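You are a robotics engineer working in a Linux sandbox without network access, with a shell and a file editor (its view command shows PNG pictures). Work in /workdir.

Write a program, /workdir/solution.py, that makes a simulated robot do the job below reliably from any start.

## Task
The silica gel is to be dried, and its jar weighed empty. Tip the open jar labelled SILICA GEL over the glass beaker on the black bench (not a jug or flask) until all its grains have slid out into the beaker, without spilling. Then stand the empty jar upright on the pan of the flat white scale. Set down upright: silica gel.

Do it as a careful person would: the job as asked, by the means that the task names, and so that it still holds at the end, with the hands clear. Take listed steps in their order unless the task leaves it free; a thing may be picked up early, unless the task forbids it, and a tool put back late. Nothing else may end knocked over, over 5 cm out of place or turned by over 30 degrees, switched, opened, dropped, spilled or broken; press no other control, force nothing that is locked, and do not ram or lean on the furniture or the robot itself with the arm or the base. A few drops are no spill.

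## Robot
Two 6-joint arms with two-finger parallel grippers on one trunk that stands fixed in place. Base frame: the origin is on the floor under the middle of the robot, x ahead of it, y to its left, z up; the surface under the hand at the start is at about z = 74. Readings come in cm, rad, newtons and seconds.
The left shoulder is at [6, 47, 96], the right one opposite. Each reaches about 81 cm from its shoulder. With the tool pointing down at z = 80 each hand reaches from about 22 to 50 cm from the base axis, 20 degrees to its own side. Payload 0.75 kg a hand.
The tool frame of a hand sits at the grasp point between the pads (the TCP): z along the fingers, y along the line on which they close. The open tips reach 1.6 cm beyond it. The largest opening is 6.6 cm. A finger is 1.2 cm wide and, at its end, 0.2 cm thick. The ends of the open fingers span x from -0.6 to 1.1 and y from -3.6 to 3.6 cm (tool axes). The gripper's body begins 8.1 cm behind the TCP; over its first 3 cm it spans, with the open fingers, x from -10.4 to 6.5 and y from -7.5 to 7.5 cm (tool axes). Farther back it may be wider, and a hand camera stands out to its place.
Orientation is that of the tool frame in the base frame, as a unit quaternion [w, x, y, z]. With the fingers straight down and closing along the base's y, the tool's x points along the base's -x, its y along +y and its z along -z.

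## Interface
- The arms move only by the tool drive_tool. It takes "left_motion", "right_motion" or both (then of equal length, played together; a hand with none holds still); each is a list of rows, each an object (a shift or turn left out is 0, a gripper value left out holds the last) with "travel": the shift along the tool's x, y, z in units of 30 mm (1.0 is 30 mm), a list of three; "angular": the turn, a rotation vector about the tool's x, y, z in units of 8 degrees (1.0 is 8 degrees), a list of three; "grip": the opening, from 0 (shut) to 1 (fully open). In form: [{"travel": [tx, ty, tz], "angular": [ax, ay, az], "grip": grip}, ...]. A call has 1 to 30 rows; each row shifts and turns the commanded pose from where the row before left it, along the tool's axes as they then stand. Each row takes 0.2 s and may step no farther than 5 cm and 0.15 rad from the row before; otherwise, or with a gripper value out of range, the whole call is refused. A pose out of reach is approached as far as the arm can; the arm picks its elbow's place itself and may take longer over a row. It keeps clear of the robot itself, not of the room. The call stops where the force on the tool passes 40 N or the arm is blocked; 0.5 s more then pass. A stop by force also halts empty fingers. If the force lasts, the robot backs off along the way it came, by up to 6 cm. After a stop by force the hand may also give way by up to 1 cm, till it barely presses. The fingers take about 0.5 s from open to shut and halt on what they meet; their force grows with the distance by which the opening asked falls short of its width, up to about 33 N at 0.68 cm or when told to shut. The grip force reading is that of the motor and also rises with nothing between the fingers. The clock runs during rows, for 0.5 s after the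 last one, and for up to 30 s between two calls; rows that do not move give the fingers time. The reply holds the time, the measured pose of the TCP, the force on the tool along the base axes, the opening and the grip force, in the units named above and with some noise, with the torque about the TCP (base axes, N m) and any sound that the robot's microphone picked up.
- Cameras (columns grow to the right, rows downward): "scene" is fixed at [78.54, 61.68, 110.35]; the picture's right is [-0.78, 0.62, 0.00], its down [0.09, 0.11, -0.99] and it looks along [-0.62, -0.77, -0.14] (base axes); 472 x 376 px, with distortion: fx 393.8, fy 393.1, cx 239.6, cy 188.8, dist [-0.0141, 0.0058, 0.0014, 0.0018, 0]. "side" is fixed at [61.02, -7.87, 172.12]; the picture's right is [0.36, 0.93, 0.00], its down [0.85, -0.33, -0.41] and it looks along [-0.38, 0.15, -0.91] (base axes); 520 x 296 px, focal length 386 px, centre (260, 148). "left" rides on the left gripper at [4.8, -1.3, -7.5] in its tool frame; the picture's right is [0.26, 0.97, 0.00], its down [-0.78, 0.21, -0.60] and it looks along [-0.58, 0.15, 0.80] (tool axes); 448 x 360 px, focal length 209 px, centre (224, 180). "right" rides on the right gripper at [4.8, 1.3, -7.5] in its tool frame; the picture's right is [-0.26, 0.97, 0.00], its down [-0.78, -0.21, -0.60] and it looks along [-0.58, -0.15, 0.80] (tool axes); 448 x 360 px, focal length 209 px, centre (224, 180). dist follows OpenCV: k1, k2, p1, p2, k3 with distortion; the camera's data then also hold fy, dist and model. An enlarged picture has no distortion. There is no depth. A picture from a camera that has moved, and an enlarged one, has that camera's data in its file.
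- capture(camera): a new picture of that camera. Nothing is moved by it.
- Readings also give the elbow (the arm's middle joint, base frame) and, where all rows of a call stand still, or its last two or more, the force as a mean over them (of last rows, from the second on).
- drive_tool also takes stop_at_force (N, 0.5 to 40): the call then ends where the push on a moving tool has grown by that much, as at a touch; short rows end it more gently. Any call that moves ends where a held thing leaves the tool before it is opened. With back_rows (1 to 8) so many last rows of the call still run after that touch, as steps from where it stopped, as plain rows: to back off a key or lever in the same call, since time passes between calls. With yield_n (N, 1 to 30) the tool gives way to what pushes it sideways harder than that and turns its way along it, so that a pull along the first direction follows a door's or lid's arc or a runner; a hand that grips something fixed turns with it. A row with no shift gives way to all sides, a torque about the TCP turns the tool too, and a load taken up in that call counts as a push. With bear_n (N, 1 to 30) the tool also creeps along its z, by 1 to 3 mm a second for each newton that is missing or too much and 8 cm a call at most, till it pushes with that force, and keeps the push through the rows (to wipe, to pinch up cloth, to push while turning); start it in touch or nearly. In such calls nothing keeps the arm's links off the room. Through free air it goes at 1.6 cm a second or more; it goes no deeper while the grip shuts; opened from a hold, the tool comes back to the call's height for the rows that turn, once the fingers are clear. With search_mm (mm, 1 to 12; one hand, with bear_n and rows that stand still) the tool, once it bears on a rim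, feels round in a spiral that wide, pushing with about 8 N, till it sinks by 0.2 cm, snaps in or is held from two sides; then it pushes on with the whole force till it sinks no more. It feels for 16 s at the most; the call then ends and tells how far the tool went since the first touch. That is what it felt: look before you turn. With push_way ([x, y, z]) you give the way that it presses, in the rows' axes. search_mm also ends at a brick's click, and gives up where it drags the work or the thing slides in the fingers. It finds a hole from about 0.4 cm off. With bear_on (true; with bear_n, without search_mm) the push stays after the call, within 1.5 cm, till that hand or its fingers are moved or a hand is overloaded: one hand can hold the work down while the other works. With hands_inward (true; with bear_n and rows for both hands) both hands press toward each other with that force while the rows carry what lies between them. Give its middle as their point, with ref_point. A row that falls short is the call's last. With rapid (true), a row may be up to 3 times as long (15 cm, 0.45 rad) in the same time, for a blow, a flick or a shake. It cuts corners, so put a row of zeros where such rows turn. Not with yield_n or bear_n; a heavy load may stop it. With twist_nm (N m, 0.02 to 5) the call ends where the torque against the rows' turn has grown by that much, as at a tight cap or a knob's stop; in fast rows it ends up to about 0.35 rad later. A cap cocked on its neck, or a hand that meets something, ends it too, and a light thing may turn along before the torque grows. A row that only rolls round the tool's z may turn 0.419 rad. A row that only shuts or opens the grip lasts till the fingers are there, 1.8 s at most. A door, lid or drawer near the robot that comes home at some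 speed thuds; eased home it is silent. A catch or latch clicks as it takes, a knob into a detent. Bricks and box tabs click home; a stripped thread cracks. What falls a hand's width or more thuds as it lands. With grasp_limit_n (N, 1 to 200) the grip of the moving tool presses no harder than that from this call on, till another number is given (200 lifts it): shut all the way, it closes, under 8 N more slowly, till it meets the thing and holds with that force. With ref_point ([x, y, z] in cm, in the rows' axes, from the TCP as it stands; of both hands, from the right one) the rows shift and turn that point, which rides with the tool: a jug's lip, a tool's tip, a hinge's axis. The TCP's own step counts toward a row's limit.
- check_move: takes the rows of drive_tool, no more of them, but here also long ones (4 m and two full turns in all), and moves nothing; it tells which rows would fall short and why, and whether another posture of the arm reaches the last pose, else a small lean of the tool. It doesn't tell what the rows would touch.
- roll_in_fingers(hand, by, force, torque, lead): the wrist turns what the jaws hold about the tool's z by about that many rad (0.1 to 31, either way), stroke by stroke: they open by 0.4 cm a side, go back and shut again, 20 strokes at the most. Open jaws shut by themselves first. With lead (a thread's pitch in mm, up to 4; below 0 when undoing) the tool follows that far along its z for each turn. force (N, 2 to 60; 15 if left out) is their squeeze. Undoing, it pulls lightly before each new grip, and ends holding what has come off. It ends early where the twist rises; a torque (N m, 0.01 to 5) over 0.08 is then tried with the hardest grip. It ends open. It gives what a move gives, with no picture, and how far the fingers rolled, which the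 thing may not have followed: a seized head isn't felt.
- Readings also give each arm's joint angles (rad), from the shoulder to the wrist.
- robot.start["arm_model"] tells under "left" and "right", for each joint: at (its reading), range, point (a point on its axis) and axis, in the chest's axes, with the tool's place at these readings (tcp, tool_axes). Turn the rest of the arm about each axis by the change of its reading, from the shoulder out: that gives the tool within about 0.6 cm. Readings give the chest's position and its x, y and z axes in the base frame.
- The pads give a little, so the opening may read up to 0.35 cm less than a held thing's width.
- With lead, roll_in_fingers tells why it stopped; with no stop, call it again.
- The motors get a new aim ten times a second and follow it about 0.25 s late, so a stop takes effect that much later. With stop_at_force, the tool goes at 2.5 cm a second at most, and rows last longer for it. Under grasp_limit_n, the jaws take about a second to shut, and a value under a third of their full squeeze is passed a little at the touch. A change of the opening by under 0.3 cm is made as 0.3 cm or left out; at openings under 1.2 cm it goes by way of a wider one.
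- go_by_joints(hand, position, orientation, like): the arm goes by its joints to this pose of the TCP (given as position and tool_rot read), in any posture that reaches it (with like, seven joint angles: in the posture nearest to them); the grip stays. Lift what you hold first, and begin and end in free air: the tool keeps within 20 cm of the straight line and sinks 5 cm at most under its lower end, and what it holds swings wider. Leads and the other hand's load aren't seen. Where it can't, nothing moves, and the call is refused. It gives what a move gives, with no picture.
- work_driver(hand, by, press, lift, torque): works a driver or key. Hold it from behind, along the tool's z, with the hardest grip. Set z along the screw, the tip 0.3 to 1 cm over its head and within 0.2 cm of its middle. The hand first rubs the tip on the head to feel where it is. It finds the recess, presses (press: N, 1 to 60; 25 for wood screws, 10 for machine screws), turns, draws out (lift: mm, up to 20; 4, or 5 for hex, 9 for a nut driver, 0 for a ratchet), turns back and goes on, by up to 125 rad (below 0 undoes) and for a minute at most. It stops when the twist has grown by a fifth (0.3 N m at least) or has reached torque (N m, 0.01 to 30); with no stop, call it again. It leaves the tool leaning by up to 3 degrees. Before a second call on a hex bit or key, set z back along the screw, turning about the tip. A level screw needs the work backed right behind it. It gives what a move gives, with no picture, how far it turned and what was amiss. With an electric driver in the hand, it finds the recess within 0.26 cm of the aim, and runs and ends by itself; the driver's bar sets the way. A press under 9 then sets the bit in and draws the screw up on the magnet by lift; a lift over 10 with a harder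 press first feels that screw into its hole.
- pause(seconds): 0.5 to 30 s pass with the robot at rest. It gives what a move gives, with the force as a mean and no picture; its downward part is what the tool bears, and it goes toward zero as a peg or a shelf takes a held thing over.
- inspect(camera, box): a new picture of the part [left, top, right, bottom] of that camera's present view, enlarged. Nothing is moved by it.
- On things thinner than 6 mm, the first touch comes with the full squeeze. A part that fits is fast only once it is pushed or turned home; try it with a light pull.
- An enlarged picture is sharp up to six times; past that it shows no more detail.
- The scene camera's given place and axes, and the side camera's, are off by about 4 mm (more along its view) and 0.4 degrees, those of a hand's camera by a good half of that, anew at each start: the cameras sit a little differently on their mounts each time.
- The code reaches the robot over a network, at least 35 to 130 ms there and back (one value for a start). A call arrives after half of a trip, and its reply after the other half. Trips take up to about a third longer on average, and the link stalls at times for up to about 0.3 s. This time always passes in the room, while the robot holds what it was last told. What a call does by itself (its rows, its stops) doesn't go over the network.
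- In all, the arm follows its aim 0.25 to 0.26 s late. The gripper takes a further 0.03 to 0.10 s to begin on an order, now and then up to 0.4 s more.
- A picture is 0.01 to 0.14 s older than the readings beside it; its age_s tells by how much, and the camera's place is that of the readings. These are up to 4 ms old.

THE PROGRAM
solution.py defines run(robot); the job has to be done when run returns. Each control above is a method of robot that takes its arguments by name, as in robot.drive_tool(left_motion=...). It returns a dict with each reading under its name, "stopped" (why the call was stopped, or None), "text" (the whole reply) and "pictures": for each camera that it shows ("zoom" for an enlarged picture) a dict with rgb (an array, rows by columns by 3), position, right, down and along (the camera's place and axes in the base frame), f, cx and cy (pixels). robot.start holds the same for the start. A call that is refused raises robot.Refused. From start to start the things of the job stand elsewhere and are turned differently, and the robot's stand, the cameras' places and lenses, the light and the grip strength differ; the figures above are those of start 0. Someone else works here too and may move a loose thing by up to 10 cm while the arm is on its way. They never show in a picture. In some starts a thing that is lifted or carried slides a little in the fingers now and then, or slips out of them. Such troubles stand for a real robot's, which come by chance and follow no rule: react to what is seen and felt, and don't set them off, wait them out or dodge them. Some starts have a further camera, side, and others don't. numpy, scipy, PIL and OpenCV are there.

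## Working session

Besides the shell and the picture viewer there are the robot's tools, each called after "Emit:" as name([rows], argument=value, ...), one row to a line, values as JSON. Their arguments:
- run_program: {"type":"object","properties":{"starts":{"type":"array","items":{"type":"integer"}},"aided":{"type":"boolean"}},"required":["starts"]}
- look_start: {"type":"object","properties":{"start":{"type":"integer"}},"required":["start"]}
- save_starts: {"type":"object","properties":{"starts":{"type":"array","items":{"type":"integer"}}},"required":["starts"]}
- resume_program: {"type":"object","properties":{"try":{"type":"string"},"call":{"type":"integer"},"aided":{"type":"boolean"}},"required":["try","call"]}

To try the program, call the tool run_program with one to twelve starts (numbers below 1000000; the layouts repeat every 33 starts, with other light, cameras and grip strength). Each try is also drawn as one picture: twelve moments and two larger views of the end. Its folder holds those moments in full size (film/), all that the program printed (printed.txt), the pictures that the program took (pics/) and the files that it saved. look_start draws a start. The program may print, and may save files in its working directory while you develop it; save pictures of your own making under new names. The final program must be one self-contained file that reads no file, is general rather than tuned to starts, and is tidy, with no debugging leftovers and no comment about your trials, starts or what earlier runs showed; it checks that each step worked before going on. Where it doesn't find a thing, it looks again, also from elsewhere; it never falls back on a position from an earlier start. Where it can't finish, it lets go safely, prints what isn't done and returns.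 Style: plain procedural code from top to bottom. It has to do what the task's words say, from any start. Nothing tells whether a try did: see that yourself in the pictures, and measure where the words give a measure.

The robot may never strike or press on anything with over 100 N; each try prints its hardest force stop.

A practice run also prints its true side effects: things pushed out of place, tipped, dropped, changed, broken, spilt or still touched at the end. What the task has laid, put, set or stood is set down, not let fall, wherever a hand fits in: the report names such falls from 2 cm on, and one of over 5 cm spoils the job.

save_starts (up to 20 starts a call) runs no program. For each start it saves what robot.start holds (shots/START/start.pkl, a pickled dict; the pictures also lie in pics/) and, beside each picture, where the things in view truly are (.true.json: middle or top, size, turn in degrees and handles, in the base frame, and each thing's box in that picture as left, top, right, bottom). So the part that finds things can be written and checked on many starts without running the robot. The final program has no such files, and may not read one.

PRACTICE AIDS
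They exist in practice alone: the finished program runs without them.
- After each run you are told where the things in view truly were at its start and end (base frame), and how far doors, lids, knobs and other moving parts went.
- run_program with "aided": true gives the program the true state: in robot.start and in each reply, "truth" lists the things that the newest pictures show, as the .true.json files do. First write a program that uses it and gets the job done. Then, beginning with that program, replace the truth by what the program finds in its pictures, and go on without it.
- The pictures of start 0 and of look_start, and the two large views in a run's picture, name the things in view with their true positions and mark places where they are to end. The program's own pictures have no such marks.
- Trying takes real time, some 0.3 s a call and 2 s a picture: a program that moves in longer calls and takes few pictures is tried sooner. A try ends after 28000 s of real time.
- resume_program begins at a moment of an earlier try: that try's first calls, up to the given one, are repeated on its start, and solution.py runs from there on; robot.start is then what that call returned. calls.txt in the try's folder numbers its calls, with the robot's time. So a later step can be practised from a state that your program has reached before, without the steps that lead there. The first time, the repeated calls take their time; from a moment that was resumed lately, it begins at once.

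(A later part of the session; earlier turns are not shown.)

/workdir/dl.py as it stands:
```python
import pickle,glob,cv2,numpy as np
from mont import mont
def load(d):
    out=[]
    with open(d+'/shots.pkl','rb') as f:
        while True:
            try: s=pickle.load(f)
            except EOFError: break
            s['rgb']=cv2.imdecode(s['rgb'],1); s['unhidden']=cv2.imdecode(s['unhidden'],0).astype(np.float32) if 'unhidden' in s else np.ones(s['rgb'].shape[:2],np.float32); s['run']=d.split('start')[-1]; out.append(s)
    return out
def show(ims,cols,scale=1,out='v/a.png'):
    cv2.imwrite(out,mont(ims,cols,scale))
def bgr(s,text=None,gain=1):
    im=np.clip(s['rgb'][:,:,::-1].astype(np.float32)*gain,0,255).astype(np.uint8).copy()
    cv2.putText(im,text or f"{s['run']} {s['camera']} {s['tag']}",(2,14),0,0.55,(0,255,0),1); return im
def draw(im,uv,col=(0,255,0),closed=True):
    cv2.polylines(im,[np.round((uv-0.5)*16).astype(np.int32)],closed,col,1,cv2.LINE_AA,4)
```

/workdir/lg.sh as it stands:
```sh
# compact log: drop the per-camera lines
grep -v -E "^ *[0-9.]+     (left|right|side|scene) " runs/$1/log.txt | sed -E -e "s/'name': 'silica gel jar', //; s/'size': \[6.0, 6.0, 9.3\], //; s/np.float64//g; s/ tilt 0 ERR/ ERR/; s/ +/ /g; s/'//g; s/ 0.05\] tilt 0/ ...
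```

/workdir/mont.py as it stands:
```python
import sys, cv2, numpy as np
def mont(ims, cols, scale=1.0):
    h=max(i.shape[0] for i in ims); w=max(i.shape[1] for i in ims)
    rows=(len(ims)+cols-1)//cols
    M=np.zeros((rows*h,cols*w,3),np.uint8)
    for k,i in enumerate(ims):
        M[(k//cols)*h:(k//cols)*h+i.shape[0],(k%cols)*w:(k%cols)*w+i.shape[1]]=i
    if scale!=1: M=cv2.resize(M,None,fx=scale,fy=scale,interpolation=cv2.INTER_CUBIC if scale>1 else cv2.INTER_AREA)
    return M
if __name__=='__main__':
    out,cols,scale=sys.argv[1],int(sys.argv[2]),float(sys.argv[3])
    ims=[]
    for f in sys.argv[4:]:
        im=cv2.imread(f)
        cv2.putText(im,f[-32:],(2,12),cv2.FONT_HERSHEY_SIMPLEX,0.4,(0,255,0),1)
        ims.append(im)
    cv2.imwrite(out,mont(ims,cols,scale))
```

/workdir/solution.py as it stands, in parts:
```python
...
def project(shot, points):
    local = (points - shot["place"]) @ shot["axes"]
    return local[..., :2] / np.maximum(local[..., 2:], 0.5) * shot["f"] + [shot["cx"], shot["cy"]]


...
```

Emit:
run_program(starts=[23,7,10,31,16,24,5,29], aided=true)

```text
start 23: the program ran to its end; ended at 211 s after 268 calls; force stops 0; side effects: none; picture: runs/022_start23/film.png
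truly, at the start (base frame, cm): silica gel jar middle [46.7, 6.6, 78.6], turned 147.0 degrees; lab beaker middle [44.7, 17.5, 78.7], turned -35.0 degrees; bench scale pan top [32.3, -17.0, 75.8], turned -90.0 degrees; bench scale middle [30.5, -17.0, 74.9], turned -90.0 degrees; bench scale tare button middle [21.9, -22.5, 75.9], slid to -0.0 (shut 0.0, open 0.2); lab thermometer middle [21.0, 30.0, 74.5], turned -90.0 degrees; soapy water tray middle [47.8, -20.0, 76.1], turned -90.0 degrees; slit foam collar middle [66.5, -18.7, 90.7]; foam pad middle [66.2, -18.4, 88.2]
truly, at the end (base frame, cm): silica gel jar middle [32.0, -16.4, 80.4], turned 41.0 degrees; lab beaker middle [44.7, 17.5, 78.7], turned -35.0 degrees; bench scale pan top [32.4, -17.4, 75.8], turned -90.0 degrees; front organiser lid middle [59.7, 47.7, 89.6], turned to -0.0 degrees (shut 0.0, open 100.0); lab thermometer middle [21.0, 30.0, 74.5], turned -90.0 degrees; measuring jug middle [54.0, -45.0, 81.2], turned -70.0 degrees; bench scale tare button middle [21.9, -22.8, 75.9], slid to -0.0 (shut 0.0, open 0.2); centring ring middle [59.7, 37.3, 83.2], turned 70.0 degrees; lid middle [49.0, 56.0, 82.9], turned -90.0 degrees; centring ring middle [59.5, 42.5, 83.2], turned 30.0 degrees; bench scale middle [30.6, -17.4, 74.9], turned -90.0 degrees; water jug middle [28.5, -64.5, 84.5], turned -140.0 degrees; soapy water tray middle [47.8, -20.0, 76.1], turned -90.0 degrees; second organiser lid middle [65.4, 47.7, 89.6], turned to -0.0 degrees (shut 0.0, open 100.0); slit foam collar middle [66.5, -18.7, 90.7]; silica sand jar middle [49.0, 56.0, 78.6], turned -90.0 degrees
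truly, parts that move: bench scale tare button slides from 0 (shut) to 2 (open) mm: -0 at the start, -0 to -0 on the way, -0 at the end; front organiser lid turns from 0 (shut) to 100 (open) degrees: -0 at the start, -0 to -0 on the way, -0 at the end; second organiser lid turns from 0 (shut) to 100 (open) degrees: -0 at the start, -0 to -0 on the way, -0 at the end; flange clamp jaw turns from 0 (shut) to 110 (open) degrees: -0 at the start, -0 to -0 on the way, -0 at the end; ultrasonic cleaner start key slides from 0 (shut) to 2 (open) mm: -0 at the start, -0 to -0 on the way, -0 at the end; ultrasonic cleaner lid turns from 0 (shut) to 100 (open) degrees: -0 at the start, -0 to -0 on the way, -0 at the end; spare valve knob turns from 0 (shut) to 180 (open) degrees: -0 at the start, -0 to -0 on the way, -0 at the end; third organiser lid turns from 0 (shut) to 100 (open) degrees: -0 at the start, -0 to -0 on the way, -0 at the end
Something still shows in the jar, though it was fully tipped 3 times.
Done: the gel is poured and the jar stands on the scale.

start 7: the program ran to its end; ended at 120 s after 169 calls; force stops 0; side effects: none; picture: runs/022_start7/film.png
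truly, at the start (base frame, cm): silica gel jar middle [52.2, -8.3, 78.6], turned 87.0 degrees; lab beaker middle [48.9, 28.4, 78.7], turned 3.0 degrees; bench scale pan top [37.3, -17.0, 75.8], turned -90.0 degrees; bench scale tare button middle [26.9, -22.5, 75.9], slid to -0.0 (shut 0.0, open 0.2); bench scale middle [35.5, -17.0, 74.9], turned -90.0 degrees; lab thermometer middle [26.0, 30.0, 74.5], turned -90.0 degrees; soapy water tray middle [52.8, -20.0, 76.1], turned -90.0 degrees
truly, at the end (base frame, cm): silica gel jar middle [37.3, -16.4, 80.4], turned 101.0 degrees; lab beaker middle [48.9, 28.4, 78.7], turned 3.0 degrees; bench scale pan top [37.3, -17.0, 75.8], turned -90.0 degrees; bench scale tare button middle [26.9, -22.5, 75.9], slid to -0.0 (shut 0.0, open 0.2); lab thermometer middle [26.0, 30.0, 74.5], turned -90.0 degrees; bench scale middle [35.5, -17.0, 74.9], turned -90.0 degrees; front organiser lid middle [64.7, 47.7, 89.6], turned to -0.0 degrees (shut 0.0, open 100.0); water jug middle [33.5, -64.5, 84.5], turned -140.0 degrees; measuring jug middle [59.0, -45.0, 81.2], turned -70.0 degrees; lid middle [54.0, 56.0, 82.9], turned -90.0 degrees; soapy water tray middle [52.8, -20.0, 76.1], turned -90.0 degrees; silica sand jar middle [54.0, 56.0, 78.6], turned -90.0 degrees; second organiser lid middle [70.4, 47.7, 89.6], turned to -0.0 degrees (shut 0.0, open 100.0)
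truly, parts that move: bench scale tare button slides from 0 (shut) to 2 (open) mm: -0 at the start, -0 to -0 on the way, -0 at the end; front organiser lid turns from 0 (shut) to 100 (open) degrees: -0 at the start, -0 to -0 on the way, -0 at the end; second organiser lid turns from 0 (shut) to 100 (open) degrees: -0 at the start, -0 to -0 on the way, -0 at the end; third organiser lid turns from 0 (shut) to 100 (open) degrees: -0 at the start, -0 to -0 on the way, -0 at the end; ultrasonic cleaner start key slides from 0 (shut) to 2 (open) mm: -0 at the start, -0 to -0 on the way, -0 at the end; ultrasonic cleaner lid turns from 0 (shut) to 100 (open) degrees: -0 at the start, -0 to -0 on the way, -0 at the end; spare valve knob turns from 0 (shut) to 180 (open) degrees: -0 at the start, -0 to -0 on the way, -0 at the end; rear organiser lid turns from 0 (shut) to 100 (open) degrees: -0 at the start, -0 to -0 on the way, -0 at the end
Done: the gel is poured and the jar stands on the scale.

start 10: the program ran to its end; ended at 424 s after 589 calls; force stops 0; side effects: none; picture: runs/022_start10/film.png
truly, at the start (base frame, cm): silica gel jar middle [53.6, -9.2, 78.6], turned 88.0 degrees; lab beaker middle [50.6, 5.1, 78.7], turned 90.0 degrees; bench scale pan top [37.3, -22.0, 75.8], turned -90.0 degrees; bench scale middle [35.5, -22.0, 74.9], turned -90.0 degrees; bench scale tare button middle [26.9, -27.5, 75.9], slid to -0.0 (shut 0.0, open 0.2); soapy water tray middle [52.8, -25.0, 76.1], turned -90.0 degrees; slit foam collar middle [71.5, -23.6, 90.7]; foam pad middle [71.2, -23.4, 88.2]; ultrasonic cleaner lid middle [71.2, -24.6, 86.7], turned to -0.0 degrees (shut 0.0, open 100.0); lab thermometer middle [26.0, 25.0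, 74.5], turned -90.0 degrees; measuring jug middle [59.0, -50.0, 81.2], turned -70.0 degrees; ultrasonic cleaner start key middle [70.4, -14.3, 81.5], slid to -0.0 (shut 0.0, open 0.2); ultrasonic cleaner middle [72.1, -24.4, 80.2], turned -91.0 degrees
truly, at the end (base frame, cm): silica gel jar middle [37.5, -21.1, 80.4], turned -156.0 degrees; lab beaker middle [50.6, 5.1, 78.7], turned 90.0 degrees; bench scale pan top [37.3, -22.0, 75.8], turned -90.0 degrees; bench scale tare button middle [26.9, -27.5, 75.9], slid to -0.0 (shut 0.0, open 0.2); bench scale middle [35.5, -22.0, 74.9], turned -90.0 degrees; lab thermometer middle [26.0, 25.0, 74.5], turned -90.0 degrees; lid middle [54.0, 51.0, 82.9], turned -90.0 degrees; front organiser lid middle [64.7, 42.7, 89.6], turned to -0.0 degrees (shut 0.0, open 100.0); soapy water tray middle [52.8, -25.0, 76.1], turned -90.0 degrees; silica sand jar middle [54.0, 51.0, 78.6], turned -90.0 degrees; measuring jug middle [59.0, -50.0, 81.2], turned -70.0 degrees; second organiser lid middle [70.4, 42.7, 89.6], turned to -0.0 degrees (shut 0.0, open 100.0); water jug middle [33.5, -69.5, 84.5], turned -140.0 degrees; slit foam collar middle [71.5, -23.6, 90.7]
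truly, parts that move: bench scale tare button slides from 0 (shut) to 2 (open) mm: -0 at the start, -0 to -0 on the way, -0 at the end; ultrasonic cleaner lid turns from 0 (shut) to 100 (open) degrees: -0 at the start, -0 to -0 on the way, -0 at the end; ultrasonic cleaner start key slides from 0 (shut) to 2 (open) mm: -0 at the start, -0 to -0 on the way, -0 at the end; front organiser lid turns from 0 (shut) to 100 (open) degrees: -0 at the start, -0 to -0 on the way, -0 at the end; second organiser lid turns from 0 (shut) to 100 (open) degrees: -0 at the start, -0 to -0 on the way, -0 at the end; spare valve knob turns from 0 (shut) to 180 (open) degrees: -0 at the start, -0 to -0 on the way, -0 at the end
The jar sits badly in the fingers and is put back.
The jar sits badly in the fingers and is put back.
The jar sits badly in the fingers and is put back.
The jar sits badly in the fingers and is put back.
Done: the gel is poured and the jar stands on the scale.

start 31: the program ran to its end; ended at 186 s after 248 calls; force stops 0; side effects: none; picture: runs/022_start31/film.png
truly, at the start (base frame, cm): silica gel jar middle [44.2, -0.2, 78.6], turned 96.0 degrees; lab beaker middle [46.8, 8.8, 78.7], turned 175.0 degrees; bench scale pan top [32.3, -17.0, 75.8], turned -90.0 degrees; bench scale middle [30.5, -17.0, 74.9], turned -90.0 degrees; bench scale tare button middle [21.9, -22.5, 75.9], slid to -0.0 (shut 0.0, open 0.2); soapy water tray middle [47.8, -20.0, 76.1], turned -90.0 degrees; slit foam collar middle [66.5, -18.7, 90.7]; lab thermometer middle [21.0, 30.0, 74.5], turned -90.0 degrees; foam pad middle [66.2, -18.4, 88.2]; ultrasonic cleaner lid middle [66.2, -19.6, 86.7], turned to -0.0 degrees (shut 0.0, open 100.0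); ultrasonic cleaner start key middle [65.4, -9.3, 81.5], slid to -0.0 (shut 0.0, open 0.2)
truly, at the end (base frame, cm): silica gel jar middle [32.5, -15.9, 80.4], turned 175.0 degrees; lab beaker middle [46.8, 8.8, 78.7], turned 175.0 degrees; bench scale pan top [32.3, -17.0, 75.8], turned -90.0 degrees; front organiser lid middle [59.7, 47.7, 89.6], turned to -0.0 degrees (shut 0.0, open 100.0); bench scale tare button middle [21.9, -22.5, 75.9], slid to -0.0 (shut 0.0, open 0.2); measuring jug middle [54.0, -45.0, 81.2], turned -70.0 degrees; lab thermometer middle [21.0, 30.0, 74.5], turned -90.0 degrees; lid middle [49.0, 56.0, 82.9], turned -90.0 degrees; bench scale middle [30.5, -17.0, 74.9], turned -90.0 degrees; soapy water tray middle [47.8, -20.0, 76.1], turned -90.0 degrees; water jug middle [28.5, -64.5, 84.5], turned -140.0 degrees; second organiser lid middle [65.4, 47.7, 89.6], turned to -0.0 degrees (shut 0.0, open 100.0); slit foam collar middle [66.5, -18.7, 90.7]; silica sand jar middle [49.0, 56.0, 78.6], turned -90.0 degrees; foam pad middle [66.2, -18.4, 88.2]; ultrasonic cleaner lid middle [66.2, -19.6, 86.7], turned to -0.0 degrees (shut 0.0, open 100.0)
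truly, parts that move: bench scale tare button slides from 0 (shut) to 2 (open) mm: -0 at the start, -0 to -0 on the way, -0 at the end; ultrasonic cleaner lid turns from 0 (shut) to 100 (open) degrees: -0 at the start, -0 to -0 on the way, -0 at the end; ultrasonic cleaner start key slides from 0 (shut) to 2 (open) mm: -0 at the start, -0 to -0 on the way, -0 at the end; front organiser lid turns from 0 (shut) to 100 (open) degrees: -0 at the start, -0 to -0 on the way, -0 at the end; second organiser lid turns from 0 (shut) to 100 (open) degrees: -0 at the start, -0 to -0 on the way, -0 at the end; spare valve knob turns from 0 (shut) to 180 (open) degrees: -0 at the start, -0 to -0 on the way, -0 at the end
Done: the gel is poured and the jar stands on the scale.

start 16: the program ran to its end; ended at 123 s after 169 calls; force stops 0; side effects: none; picture: runs/022_start16/film.png
truly, at the start (base frame, cm): silica gel jar middle [50.1, 2.5, 78.6], turned -149.0 degrees; lab beaker middle [51.0, 13.1, 78.7], turned -8.0 degrees; bench scale pan top [32.3, -12.0, 75.8], turned -90.0 degrees; bench scale tare button middle [21.9, -17.5, 75.9], slid to -0.0 (shut 0.0, open 0.2); bench scale middle [30.5, -12.0, 74.9], turned -90.0 degrees; soapy water tray middle [47.8, -15.0, 76.1], turned -90.0 degrees; lab thermometer middle [21.0, 35.0, 74.5], turned -90.0 degrees; slit foam collar middle [66.5, -13.6, 90.7]; foam pad middle [66.2, -13.4, 88.2]; ultrasonic cleaner lid middle [66.2, -14.6, 86.7], turned to -0.0 degrees (shut 0.0, open 100.0)
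truly, at the end (base frame, cm): silica gel jar middle [32.3, -13.0, 80.4], turned 153.0 degrees; lab beaker middle [51.0, 13.1, 78.7], turned -8.0 degrees; bench scale pan top [32.3, -12.0, 75.8], turned -90.0 degrees; measuring jug middle [54.0, -40.0, 81.2], turned -70.0 degrees; water jug middle [28.5, -59.5, 84.5], turned -140.0 degrees; lab thermometer middle [21.0, 35.0, 74.5], turned -90.0 degrees; front organiser lid middle [59.7, 52.7, 89.6], turned to -0.0 degrees (shut 0.0, open 100.0); bench scale tare button middle [21.9, -17.5, 75.9], slid to -0.0 (shut 0.0, open 0.2); bench scale middle [30.5, -12.0, 74.9], turned -90.0 degrees; lid middle [49.0, 61.0, 82.9], turned -90.0 degrees; soapy water tray middle [47.8, -15.0, 76.1], turned -90.0 degrees; marker pen middle [55.5, 27.5, 74.9], turned -82.0 degrees; second organiser lid middle [65.4, 52.7, 89.6], turned to -0.0 degrees (shut 0.0, open 100.0); slit foam collar middle [66.5, -13.6, 90.7]
truly, parts that move: bench scale tare button slides from 0 (shut) to 2 (open) mm: -0 at the start, -0 to -0 on the way, -0 at the end; ultrasonic cleaner lid turns from 0 (shut) to 100 (open) degrees: -0 at the start, -0 to -0 on the way, -0 at the end; front organiser lid turns from 0 (shut) to 100 (open) degrees: -0 at the start, -0 to -0 on the way, -0 at the end; second organiser lid turns from 0 (shut) to 100 (open) degrees: -0 at the start, -0 to -0 on the way, -0 at the end; ultrasonic cleaner start key slides from 0 (shut) to 2 (open) mm: -0 at the start, -0 to -0 on the way, -0 at the end; spare valve knob turns from 0 (shut) to 180 (open) degrees: -0 at the start, -0 to -0 on the way, -0 at the end; third organiser lid turns from 0 (shut) to 100 (open) degrees: -0 at the start, -0 to -0 on the way, -0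 at the end
Done: the gel is poured and the jar stands on the scale.

start 24: the program ran to its end; ended at 117 s after 169 calls; force stops 0; side effects: none; picture: runs/022_start24/film.png
truly, at the start (base frame, cm): silica gel jar middle [49.8, 4.2, 78.6], turned 6.0 degrees; lab beaker middle [43.1, 17.4, 78.7], turned -149.0 degrees; bench scale pan top [32.3, -17.0, 75.8], turned -90.0 degrees; bench scale middle [30.5, -17.0, 74.9], turned -90.0 degrees; bench scale tare button middle [21.9, -22.5, 75.9], slid to -0.0 (shut 0.0, open 0.2); lab thermometer middle [21.0, 30.0, 74.5], turned -90.0 degrees; soapy water tray middle [47.8, -20.0, 76.1], turned -90.0 degrees; slit foam collar middle [66.5, -18.6, 90.7]; marker pen middle [55.5, 22.5, 74.9], turned -82.0 degrees; foam pad middle [66.2, -18.4, 88.2]
truly, at the end (base frame, cm): silica gel jar middle [32.7, -17.6, 80.4], turned -73.0 degrees; lab beaker middle [43.1, 17.4, 78.7], turned -149.0 degrees; bench scale pan top [32.3, -17.0, 75.8], turned -90.0 degrees; front organiser lid middle [59.7, 47.7, 89.6], turned to -0.0 degrees (shut 0.0, open 100.0); measuring jug middle [54.0, -45.0, 81.2], turned -70.0 degrees; bench scale tare button middle [21.9, -22.5, 75.9], slid to -0.0 (shut 0.0, open 0.2); lab thermometer middle [21.0, 30.0, 74.5], turned -90.0 degrees; lid middle [49.0, 56.0, 82.9], turned -90.0 degrees; bench scale middle [30.5, -17.0, 74.9], turned -90.0 degrees; second organiser lid middle [65.4, 47.7, 89.6], turned to -0.0 degrees (shut 0.0, open 100.0); water jug middle [28.5, -64.5, 84.5], turned -140.0 degrees; soapy water tray middle [47.8, -20.0, 76.1], turned -90.0 degrees; slit foam collar middle [66.5, -18.6, 90.7]; blank flange middle [65.2, 39.9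, 83.4], turned 30.0 degrees; silica sand jar middle [49.0, 56.0, 78.6], turned -90.0 degrees; foam pad middle [66.2, -18.4, 88.2]
truly, parts that move: bench scale tare button slides from 0 (shut) to 2 (open) mm: -0 at the start, -0 to -0 on the way, -0 at the end; front organiser lid turns from 0 (shut) to 100 (open) degrees: -0 at the start, -0 to -0 on the way, -0 at the end; second organiser lid turns from 0 (shut) to 100 (open) degrees: -0 at the start, -0 to -0 on the way, -0 at the end; ultrasonic cleaner start key slides from 0 (shut) to 2 (open) mm: -0 at the start, -0 to -0 on the way, -0 at the end; spare valve knob turns from 0 (shut) to 180 (open) degrees: -0 at the start, -0 to -0 on the way, -0 at the end; ultrasonic cleaner lid turns from 0 (shut) to 100 (open) degrees: -0 at the start, -0 to -0 on the way, -0 at the end; third organiser lid turns from 0 (shut) to 100 (open) degrees: -0 at the start, -0 to -0 on the way, -0 at the end
Done: the gel is poured and the jar stands on the scale.

start 5: the program ran to its end; ended at 114 s after 169 calls; force stops 0; side effects: none; picture: runs/022_start5/film.png
truly, at the start (base frame, cm): silica gel jar middle [43.0, 6.4, 78.6], turned -79.0 degrees; lab beaker middle [44.7, 17.9, 78.7], turned 44.0 degrees; bench scale pan top [32.3, -17.0, 75.8], turned -90.0 degrees; bench scale middle [30.5, -17.0, 74.9], turned -90.0 degrees; bench scale tare button middle [21.9, -22.5, 75.9], slid to -0.0 (shut 0.0, open 0.2); lab thermometer middle [21.0, 30.0, 74.5], turned -90.0 degrees; soapy water tray middle [47.8, -20.0, 76.1], turned -90.0 degrees; marker pen middle [55.5, 22.5, 74.9], turned -82.0 degrees; slit foam collar middle [66.5, -18.7, 90.7]; foam pad middle [66.2, -18.4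, 88.2]
truly, at the end (base frame, cm): silica gel jar middle [32.9, -17.3, 80.4], turned -141.0 degrees; lab beaker middle [44.7, 17.9, 78.7], turned 44.0 degrees; bench scale pan top [32.3, -17.0, 75.8], turned -90.0 degrees; front organiser lid middle [59.7, 47.7, 89.6], turned to -0.0 degrees (shut 0.0, open 100.0); measuring jug middle [54.0, -45.0, 81.2], turned -70.0 degrees; bench scale tare button middle [21.9, -22.5, 75.9], slid to -0.0 (shut 0.0, open 0.2); lab thermometer middle [21.0, 30.0, 74.5], turned -90.0 degrees; lid middle [49.0, 56.0, 82.9], turned -90.0 degrees; bench scale middle [30.5, -17.0, 74.9], turned -90.0 degrees; water jug middle [28.5, -64.5, 84.5], turned -140.0 degrees; soapy water tray middle [47.8, -20.0, 76.1], turned -90.0 degrees; second organiser lid middle [65.4, 47.7, 89.6], turned to -0.0 degrees (shut 0.0, open 100.0); slit foam collar middle [66.5, -18.7, 90.7]; silica sand jar middle [49.0, 56.0, 78.6], turned -90.0 degrees; foam pad middle [66.2, -18.4, 88.2]; ultrasonic cleaner lid middle [66.2, -19.6, 86.7], turned to -0.0 degrees (shut 0.0, open 100.0)
truly, parts that move: bench scale tare button slides from 0 (shut) to 2 (open) mm: -0 at the start, -0 to -0 on the way, -0 at the end; front organiser lid turns from 0 (shut) to 100 (open) degrees: -0 at the start, -0 to -0 on the way, -0 at the end; second organiser lid turns from 0 (shut) to 100 (open) degrees: -0 at the start, -0 to -0 on the way, -0 at the end; ultrasonic cleaner lid turns from 0 (shut) to 100 (open) degrees: -0 at the start, -0 to -0 on the way, -0 at the end; third organiser lid turns from 0 (shut) to 100 (open) degrees: -0 at the start, -0 to -0 on the way, -0 at the end; ultrasonic cleaner start key slides from 0 (shut) to 2 (open) mm: -0 at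 the start, -0 to -0 on the way, -0 at the end; spare valve knob turns from 0 (shut) to 180 (open) degrees: -0 at the start, -0 to -0 on the way, -0 at the end; rear organiser lid turns from 0 (shut) to 100 (open) degrees: -0 at the start, -0 to -0 on the way, -0 at the end
Done: the gel is poured and the jar stands on the scale.

start 29: the program ran to its end; ended at 121 s after 180 calls; force stops 0; side effects: none; picture: runs/022_start29/film.png
truly, at the start (base frame, cm): silica gel jar middle [48.9, 10.3, 78.6], turned 174.0 degrees; lab beaker middle [52.6, 32.9, 78.7], turned 9.0 degrees; bench scale pan top [37.3, -12.0, 75.8], turned -90.0 degrees; bench scale middle [35.5, -12.0, 74.9], turned -90.0 degrees; bench scale tare button middle [26.9, -17.5, 75.9], slid to -0.0 (shut 0.0, open 0.2); lab thermometer middle [26.0, 35.0, 74.5], turned -90.0 degrees; soapy water tray middle [52.8, -15.0, 76.1], turned -90.0 degrees
truly, at the end (base frame, cm): silica gel jar middle [37.4, -12.3, 80.4], turned 163.0 degrees; lab beaker middle [52.6, 32.9, 78.7], turned 9.0 degrees; bench scale pan top [37.3, -12.0, 75.8], turned -90.0 degrees; water jug middle [33.5, -59.5, 84.5], turned -140.0 degrees; lab thermometer middle [26.0, 35.0, 74.5], turned -90.0 degrees; bench scale tare button middle [26.9, -17.5, 75.9], slid to -0.0 (shut 0.0, open 0.2); measuring jug middle [59.0, -40.0, 81.2], turned -70.0 degrees; bench scale middle [35.5, -12.0, 74.9], turned -90.0 degrees; front organiser lid middle [64.7, 52.7, 89.6], turned to -0.0 degrees (shut 0.0, open 100.0); wash bottle middle [54.1, -57.1, 84.5], turned -50.0 degrees; lid middle [54.0, 61.0, 82.9], turned -90.0 degrees; soapy water tray middle [52.8, -15.0, 76.1], turned -90.0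 degrees
truly, parts that move: bench scale tare button slides from 0 (shut) to 2 (open) mm: -0 at the start, -0 to -0 on the way, -0 at the end; front organiser lid turns from 0 (shut) to 100 (open) degrees: -0 at the start, -0 to -0 on the way, -0 at the end; second organiser lid turns from 0 (shut) to 100 (open) degrees: -0 at the start, -0 to -0 on the way, -0 at the end; third organiser lid turns from 0 (shut) to 100 (open) degrees: -0 at the start, -0 to -0 on the way, -0 at the end; rear organiser lid turns from 0 (shut) to 100 (open) degrees: -0 at the start, -0 to -0 on the way, -0 at the end; ultrasonic cleaner start key slides from 0 (shut) to 2 (open) mm: -0 at the start, -0 to -0 on the way, -0 at the end; ultrasonic cleaner lid turns from 0 (shut) to 100 (open) degrees: -0 at the start, -0 to -0 on the way, -0 at the end; spare valve knob turns from 0 (shut) to 180 (open) degrees: -0 at the start, -0 to -0 on the way, -0 at the end
Done: the gel is poured and the jar stands on the scale.
```

```bash
cd /workdir && sed -i 's/s\/ 0.05\\\] tilt 0\/\]\/"/s\/ 0.05\\] tilt 0\/]\/"/' lg.sh; sh lg.sh 022_start23 150 | grep -v "= beaker" | awk 'NR<200' | grep -v -E "held - " | head -120
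```

```text
 4.4 SEARCH jar
 4.4 = jar 3.09 [47.24 6.71 78.65] ERR [0.54 0.11]
 4.4 SEARCH beaker
 4.4 scale [ 31.5 -17. ] 0.0 0.68 true [30.5, -17.0, 74.9]
 12.2 = jar 3.28 [47.31 6.69 78.65] ERR [0.61 0.09]
 16.6 = jar 3.48 [47.42 6.61 78.65] ERR [0.72 0.01]
 16.6 grip left [26. 65.] 5.12 True offsets [ 0.56 -0.26 -0.22 -2. -0.43 -1.73]
 23.8 way in (6.0, 10.0) True [-0.11 0.02 -0.2 ] [ 1.19 0.78 1.36 1.96 -1.24 -1.07] [-7.0, 18.2, 4.5]
 23.8 = jar 3.57 [47.5 6.52 78.65] ERR [ 0.8 -0.08]
 26.4 way in (4.5, 6.5) True [-0.13 0.04 -0.06] [ 1.16 0.86 1.33 1.93 -1.22 -1.01] [-9.4, 17.9, 5.6]
 26.4 = jar 3.49 [47.5 6.54 78.65] ERR [ 0.8 -0.06]
 30.4 way in (3.3, 1.5) True [ 0.06 -0.01 -0.14] [ 1.13 0.99 1.27 1.91 -1.2 -0.94] [-8.4, 18.4, 6.2]
 32.8 way in (0.0, 0.0) True [ 0. -0.01 -0.15] [ 1.07 1.06 1.16 1.91 -1.21 -0.97] [-9.2, 19.9, 8.3]
 34.2 gap 5.64 {centre: [46.7, 6.5, 78.6], yaw: 147.0, tilt: 0, foot_top_z: [74.0, 83.3]}
 38.2 = held 3.56 [41.62 4.28 93.39] tilt 4 ERR [ 0.82 -0.02 -0.01] tilt 5 in hand [-3.01 0.01 -1.51] [22.17 0.25]
 42.9 = held 3.55 [47.25 20.28 94.73] ERR [ 0.75 -0.02 0.03] tilt 1 in hand [-2.85 0.03 -1.58] [21.71 0.48]
 46.2 grain area 0.78
 47.2 = held 3.55 [47.44 20.43 94.42] tilt 1 ERR [ 0.74 -0.07 0.02] tilt 1 in hand [-2.9 -0.03 -1.54] [21.75 0.57]
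 56.1 tip 92.0 0.58 True [0.11 0. 0.03] [ 0.74 0.42 2.21 0.03 -0.79 1.74] room 1.05
 56.1 = held 2.7 [43.98 12.11 89.81] tilt 94 ERR [ 0.88 -0.09 0.11] tilt 93 in hand [-3.01 -0. -1.33] [18.45 1.12]
 60.7 tip 110.0 0.69 True [ 0. 0.14 -0.08] [ 0.72 0.44 2.23 0.03 -0.88 2.02] room 1.14
 60.7 = held 2.4 [44.47 13.37 89.6 ] tilt 111 ERR [ 0.87 -0.03 -0. ] tilt 110 in hand [-3.51 0.04 -1.34] [16.29 1.34]
 65.9 tip 130.0 0.81 True [-0.05 -0.08 -0.02] [ 0.7 0.44 2.23 0.04 -0.92 2.39] room 1.92
 65.9 = held 1.58 [45.06 14.07 90.15] tilt 130 ERR [0.86 0.07 0.05] tilt 130 in hand [-3.51 0.06 -1.39] [16.38 1.42]
 71.4 tip 180.0 1.0 True [ 0.1 0.07 -0.1 ] [ 0.65 0.44 2.26 0.03 -1. 2.94] room 2.75
 73.2 tip 148.08 0.94 True [-0.12 -0.1 0.22] [ 0.67 0.44 2.25 0.03 -0.98 2.77] room 3.04
 74.8 tip 180.0 1.0 True [-0.03 0.02 -0.02] [ 0.65 0.44 2.26 0.03 -1.01 2.94] room 3.04
 76.4 tip 148.08 0.94 True [-0.06 0.07 -0.02] [ 0.66 0.43 2.25 0.03 -0.96 2.78] room 3.04
 77.9 tip 180.0 1.0 True [0.09 0.06 0.16] [ 0.65 0.44 2.26 0.03 -1. 2.94] room 3.05
 88.4 tip 0.0 0.0 True [-0.05 0.16 -0.1 ] [ 0.56 0.24 2.29 0.02 -0.65 0.03] room 3.34
 89.4 = held 3.46 [47.51 20.46 95.19] tilt 5 ERR [ 0.81 0.06 -0.01] tilt 5 in hand [-3.74 0.07 -1.64] [16.72 1.29]
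 92.2 grain area 3.15
 93.2 = held 3.36 [47.6 20.04 94.38] tilt 2 ERR [ 0.8 -0.06 -0.02] tilt 2 in hand [-3.64 0.04 -1.67] [16.89 1.3 ]
102.1 tip 92.0 0.57 True [0.06 0.02 0.01] [ 0.76 0.43 2.22 0.02 -0.83 1.69] room 1.29
102.1 = held 2.57 [43.35 12.33 89.92] tilt 93 ERR [ 0.85 -0.07 0.12] tilt 93 in hand [-3.82 0.06 -1.58] [13.1 1.61]
106.7 tip 110.0 0.67 True [ 0.02 -0.01 -0.02] [ 0.74 0.44 2.22 0.03 -0.88 1.99] room 1.4
106.7 = held 2.48 [43.75 12.83 89.89] tilt 110 ERR [ 0.85 -0.07 0.09] tilt 110 in hand [-3.67 0.07 -1.48] [11.92 1.41]
111.3 tip 130.0 0.8 True [ 0.01 -0.1 -0.1 ] [ 0.71 0.44 2.22 0.04 -0.89 2.35] room 1.9
111.3 = held 1.66 [44.8 13.96 90.09] tilt 130 ERR [ 0.9 -0.14 0.19] tilt 129 in hand [-3.51 0.11 -1.48] [11.96 1.65]
117.1 tip 180.0 1.0 True [0.12 0.06 0.03] [ 0.65 0.41 2.24 0.03 -0.9 2.94] room 2.59
118.5 tip 149.42 0.94 True [-0.05 -0.12 0.12] [ 0.67 0.41 2.24 0.03 -0.89 2.78] room 3.22
120.2 tip 180.0 1.0 True [ 0.06 0.06 -0.06] [ 0.65 0.41 2.24 0.04 -0.9 2.94] room 3.22
121.5 tip 149.42 0.94 True [ 0.06 -0.06 0.1 ] [ 0.67 0.42 2.23 0.03 -0.9 2.77] room 3.22
122.9 tip 180.0 1.0 True [ 0.04 0.16 -0.34] [ 0.65 0.42 2.25 0.04 -0.91 2.95] room 3.22
133.2 tip 0.0 0.0 True [-0.04 -0.01 -0.14] [ 0.57 0.29 2.29 0.03 -0.78 0.04] room 3.44
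133.9 = held 3.4 [47.43 20.3 94.47] tilt 5 ERR [ 0.83 0. -0.03] tilt 4 in hand [-3.87 0.12 -1.61] [12.08 1.46]
136.8 grain area 4.0
137.8 = held 3.39 [47.56 20.08 94.68] tilt 2 ERR [ 0.86 -0.12 -0.02] tilt 2 in hand [-3.71 0.09 -1.59] [12.13 1.49]
146.2 tip 92.0 0.56 True [ 0.1 0.25 -0.22] [ 0.76 0.45 2.24 0.03 -0.9 1.66] room 1.23
146.2 = held 2.56 [42.96 12.69 89.7 ] tilt 92 ERR [ 0.86 -0.11 0.1 ] tilt 92 in hand [-3.77 0.1 -1.55] [11.24 1.4 ]
150.9 tip 110.0 0.67 True [0.14 0.13 0.2 ] [ 0.74 0.44 2.23 0.03 -0.91 1.98] room 1.26
150.9 = held 2.49 [43.64 12.98 90.07] tilt 110 ERR [ 0.84 -0.22 0.17] tilt 109 in hand [-3.54 0.14 -1.49] [11.16 1.44]
155.7 tip 130.0 0.8 True [ 0.11 0.07 -0.04] [ 0.7 0.44 2.23 0.03 -0.91 2.37] room 1.74
155.7 = held 1.74 [44.74 14.07 90.27] tilt 131 ERR [ 0.84 -0.13 0.27] tilt 130 in hand [-3.19 0.16 -1.47] [9.76 1.78]
161.8 tip 180.0 1.0 True [-0.14 -0.08 0.07] [ 0.65 0.42 2.25 0.03 -0.92 2.95] room 2.3
163.4 tip 151.27 0.94 True [-0.15 -0.02 -0.2 ] [ 0.67 0.43 2.24 0.03 -0.92 2.79] room 3.18
164.9 tip 180.0 1.0 True [ 0.07 -0. -0.02] [ 0.65 0.42 2.25 0.03 -0.91 2.95] room 3.19
166.5 tip 151.27 0.94 True [0.11 0.04 0.17] [ 0.66 0.42 2.24 0.03 -0.91 2.78] room 3.18
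168.1 tip 180.0 1.0 True [0.07 0.08 0.02] [ 0.65 0.42 2.25 0.03 -0.92 2.96] room 3.18
178.2 tip 0.0 0.0 True [-0.17 -0.12 -0.09] [ 0.58 0.3 2.29 0.04 -0.83 0.04] room 3.16
179.3 = held 3.36 [47.57 20.36 93.59] tilt 2 ERR [ 0.87 0.16 -0.01] tilt 2 in hand [-3.3 0.1 -1.42] [10.16 1.57]
182.0 grain area 4.11
182.0 goal {place: array([ 32.83, -15.9 , 75.8 ]), pitch: (0.1772615701460795), foot: array([ 4.28, -0.11, -0.06]), lean: (0.0), swerve: (-0.436332312
184.1 scale [ 31.5 -17. ] 0.0 0.91 true [30.5, -17.0, 74.9]
187.5 down 6.0 [-0.03 0.04 -0.08] [-11.9, 17.0, 8.4] [81.7, 91.1] 1
187.5 = held 3.35 [ 32.92 -15.72 86.41] tilt 1 ERR [ 0.82 -0.02 0.01] tilt 1 in hand [-3.1 0.1 -1.53] [9.42 1.39]
189.9 down 5.25 [-0.1 -0.13 0.01] [-10.8, 17.0, 7.8] [81.0, 90.4] 2
190.9 down 4.5 [-0.13 0.05 -0.07] [-10.9, 15.5, 7.8] [80.3, 89.8] 2
191.8 down 3.75 [-0.07 0.1 -0.13] [-10.6, 16.5, 8.6] [79.4, 88.8] 2
192.8 down 3.0 [ 0.01 0.07 -0.1 ] [-9.3, 17.0, 9.3] [78.6, 88.1] 2
193.8 down 2.25 [-0.03 0.1 -0.21] [-10.1, 16.3, 9.0] [77.9, 87.4] 2
193.8 = held 2.56 [ 32.9 -15.79 82.71] tilt 1 ERR [0.9 0.01 0.11] tilt 2 in hand [-3.31 0.1 -1.57] [9.26 1.38]
196.0 down 1.5 [-0.06 0.08 -0.16] [-10.8, 17.2, 10.6] [76.9, 86.4] 2
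196.9 down 0.75 [-0.04 0.08 -0.13] [-11.3, 17.6, 10.9] [76.1, 85.6] 2
197.9 down 0.0 [-0.04 -0.01 0.52] [-12.7, 22.1, 15.5] [76.1, 85.6] 2
198.9 down -0.75 [ 0.09 -0.2 1.4 ] [-12.1, 23.8, 19.3] [76.1, 85.8] 3
201.0 open [ 0.03 -0.06 0.01] {centre: [32.0, -16.4, 80.4], yaw: 41.0, tilt: 0, foot_top_z: [75.8, 85.1]}
205.3 left {centre: [32.0, -16.4, 80.4], yaw: 41.0, tilt: 0, foot_top_z: [75.8, 85.1]}
208.5 = jar 2.68 [ 32.88 -16.44 80.45] ERR [ 0.88 -0.04]
208.5 scale [ 31.5 -17.5] 0.0 0.7 true [30.6, -17.4, 74.9]
208.5 offsets [ 0.22 0.08 -0.66 -2.07 -0.16 -2.3 -2.3 1.23 -0.59 3.68 -0.18 1.9 ]
```

```bash
cd /workdir && grep -h "grain area" runs/022_*/log.txt | tr '\n' ';'; cat > t2.py <<'EOF'
from dl import *
import importlib.util,sys,itertools
sp=importlib.util.spec_from_file_location('sol','solution.py'); M=importlib.util.module_from_spec(sp); sp.loader.exec_module(M)
ims=[]
for d in sys.argv[1:]:
    d,tag,k=d.split(':'); k=int(k)
    A=[s for s in load('runs/'+d) if s['tag']==tag][2*k:2*k+2]
    for a in A:
        ax=A[0]['axis']; aside=A[0]['aside']; foot=A[0]['middle']-7.7*ax
        im=bgr(a); draw(im,M.project(A[0],np.array([foot+h*ax+u*aside for h,u in ((-.8,-2.4),(-.8,2.4),(1.2,2.4),(1.2,-2.4))]))); ims.append(im)
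show(ims,4,0.75)
EOF
python3 t2.py 022_start23:full:0 022_start23:empty:0 022_start23:empty:1 022_start23:empty:2
```

```text
 48.4 grain area 8.99;345.4 grain area 0.08;393.3 grain area 0.14; 46.4 grain area 8.45; 94.3 grain area 0.0; 46.2 grain area 0.78; 92.2 grain area 3.15;136.8 grain area 4.0;182.0 grain area 4.11; 46.5 grain area 8.59; 90.3 grain area 0.13; 46.6 grain area 8.58; 92.7 grain area 0.0;104.3 grain area 7.59;152.4 grain area 0.02; 43.6 grain area 9.01; 86.2 grain area 0.0; 47.2 grain area 8.87; 92.4 grain area 0.0;
```

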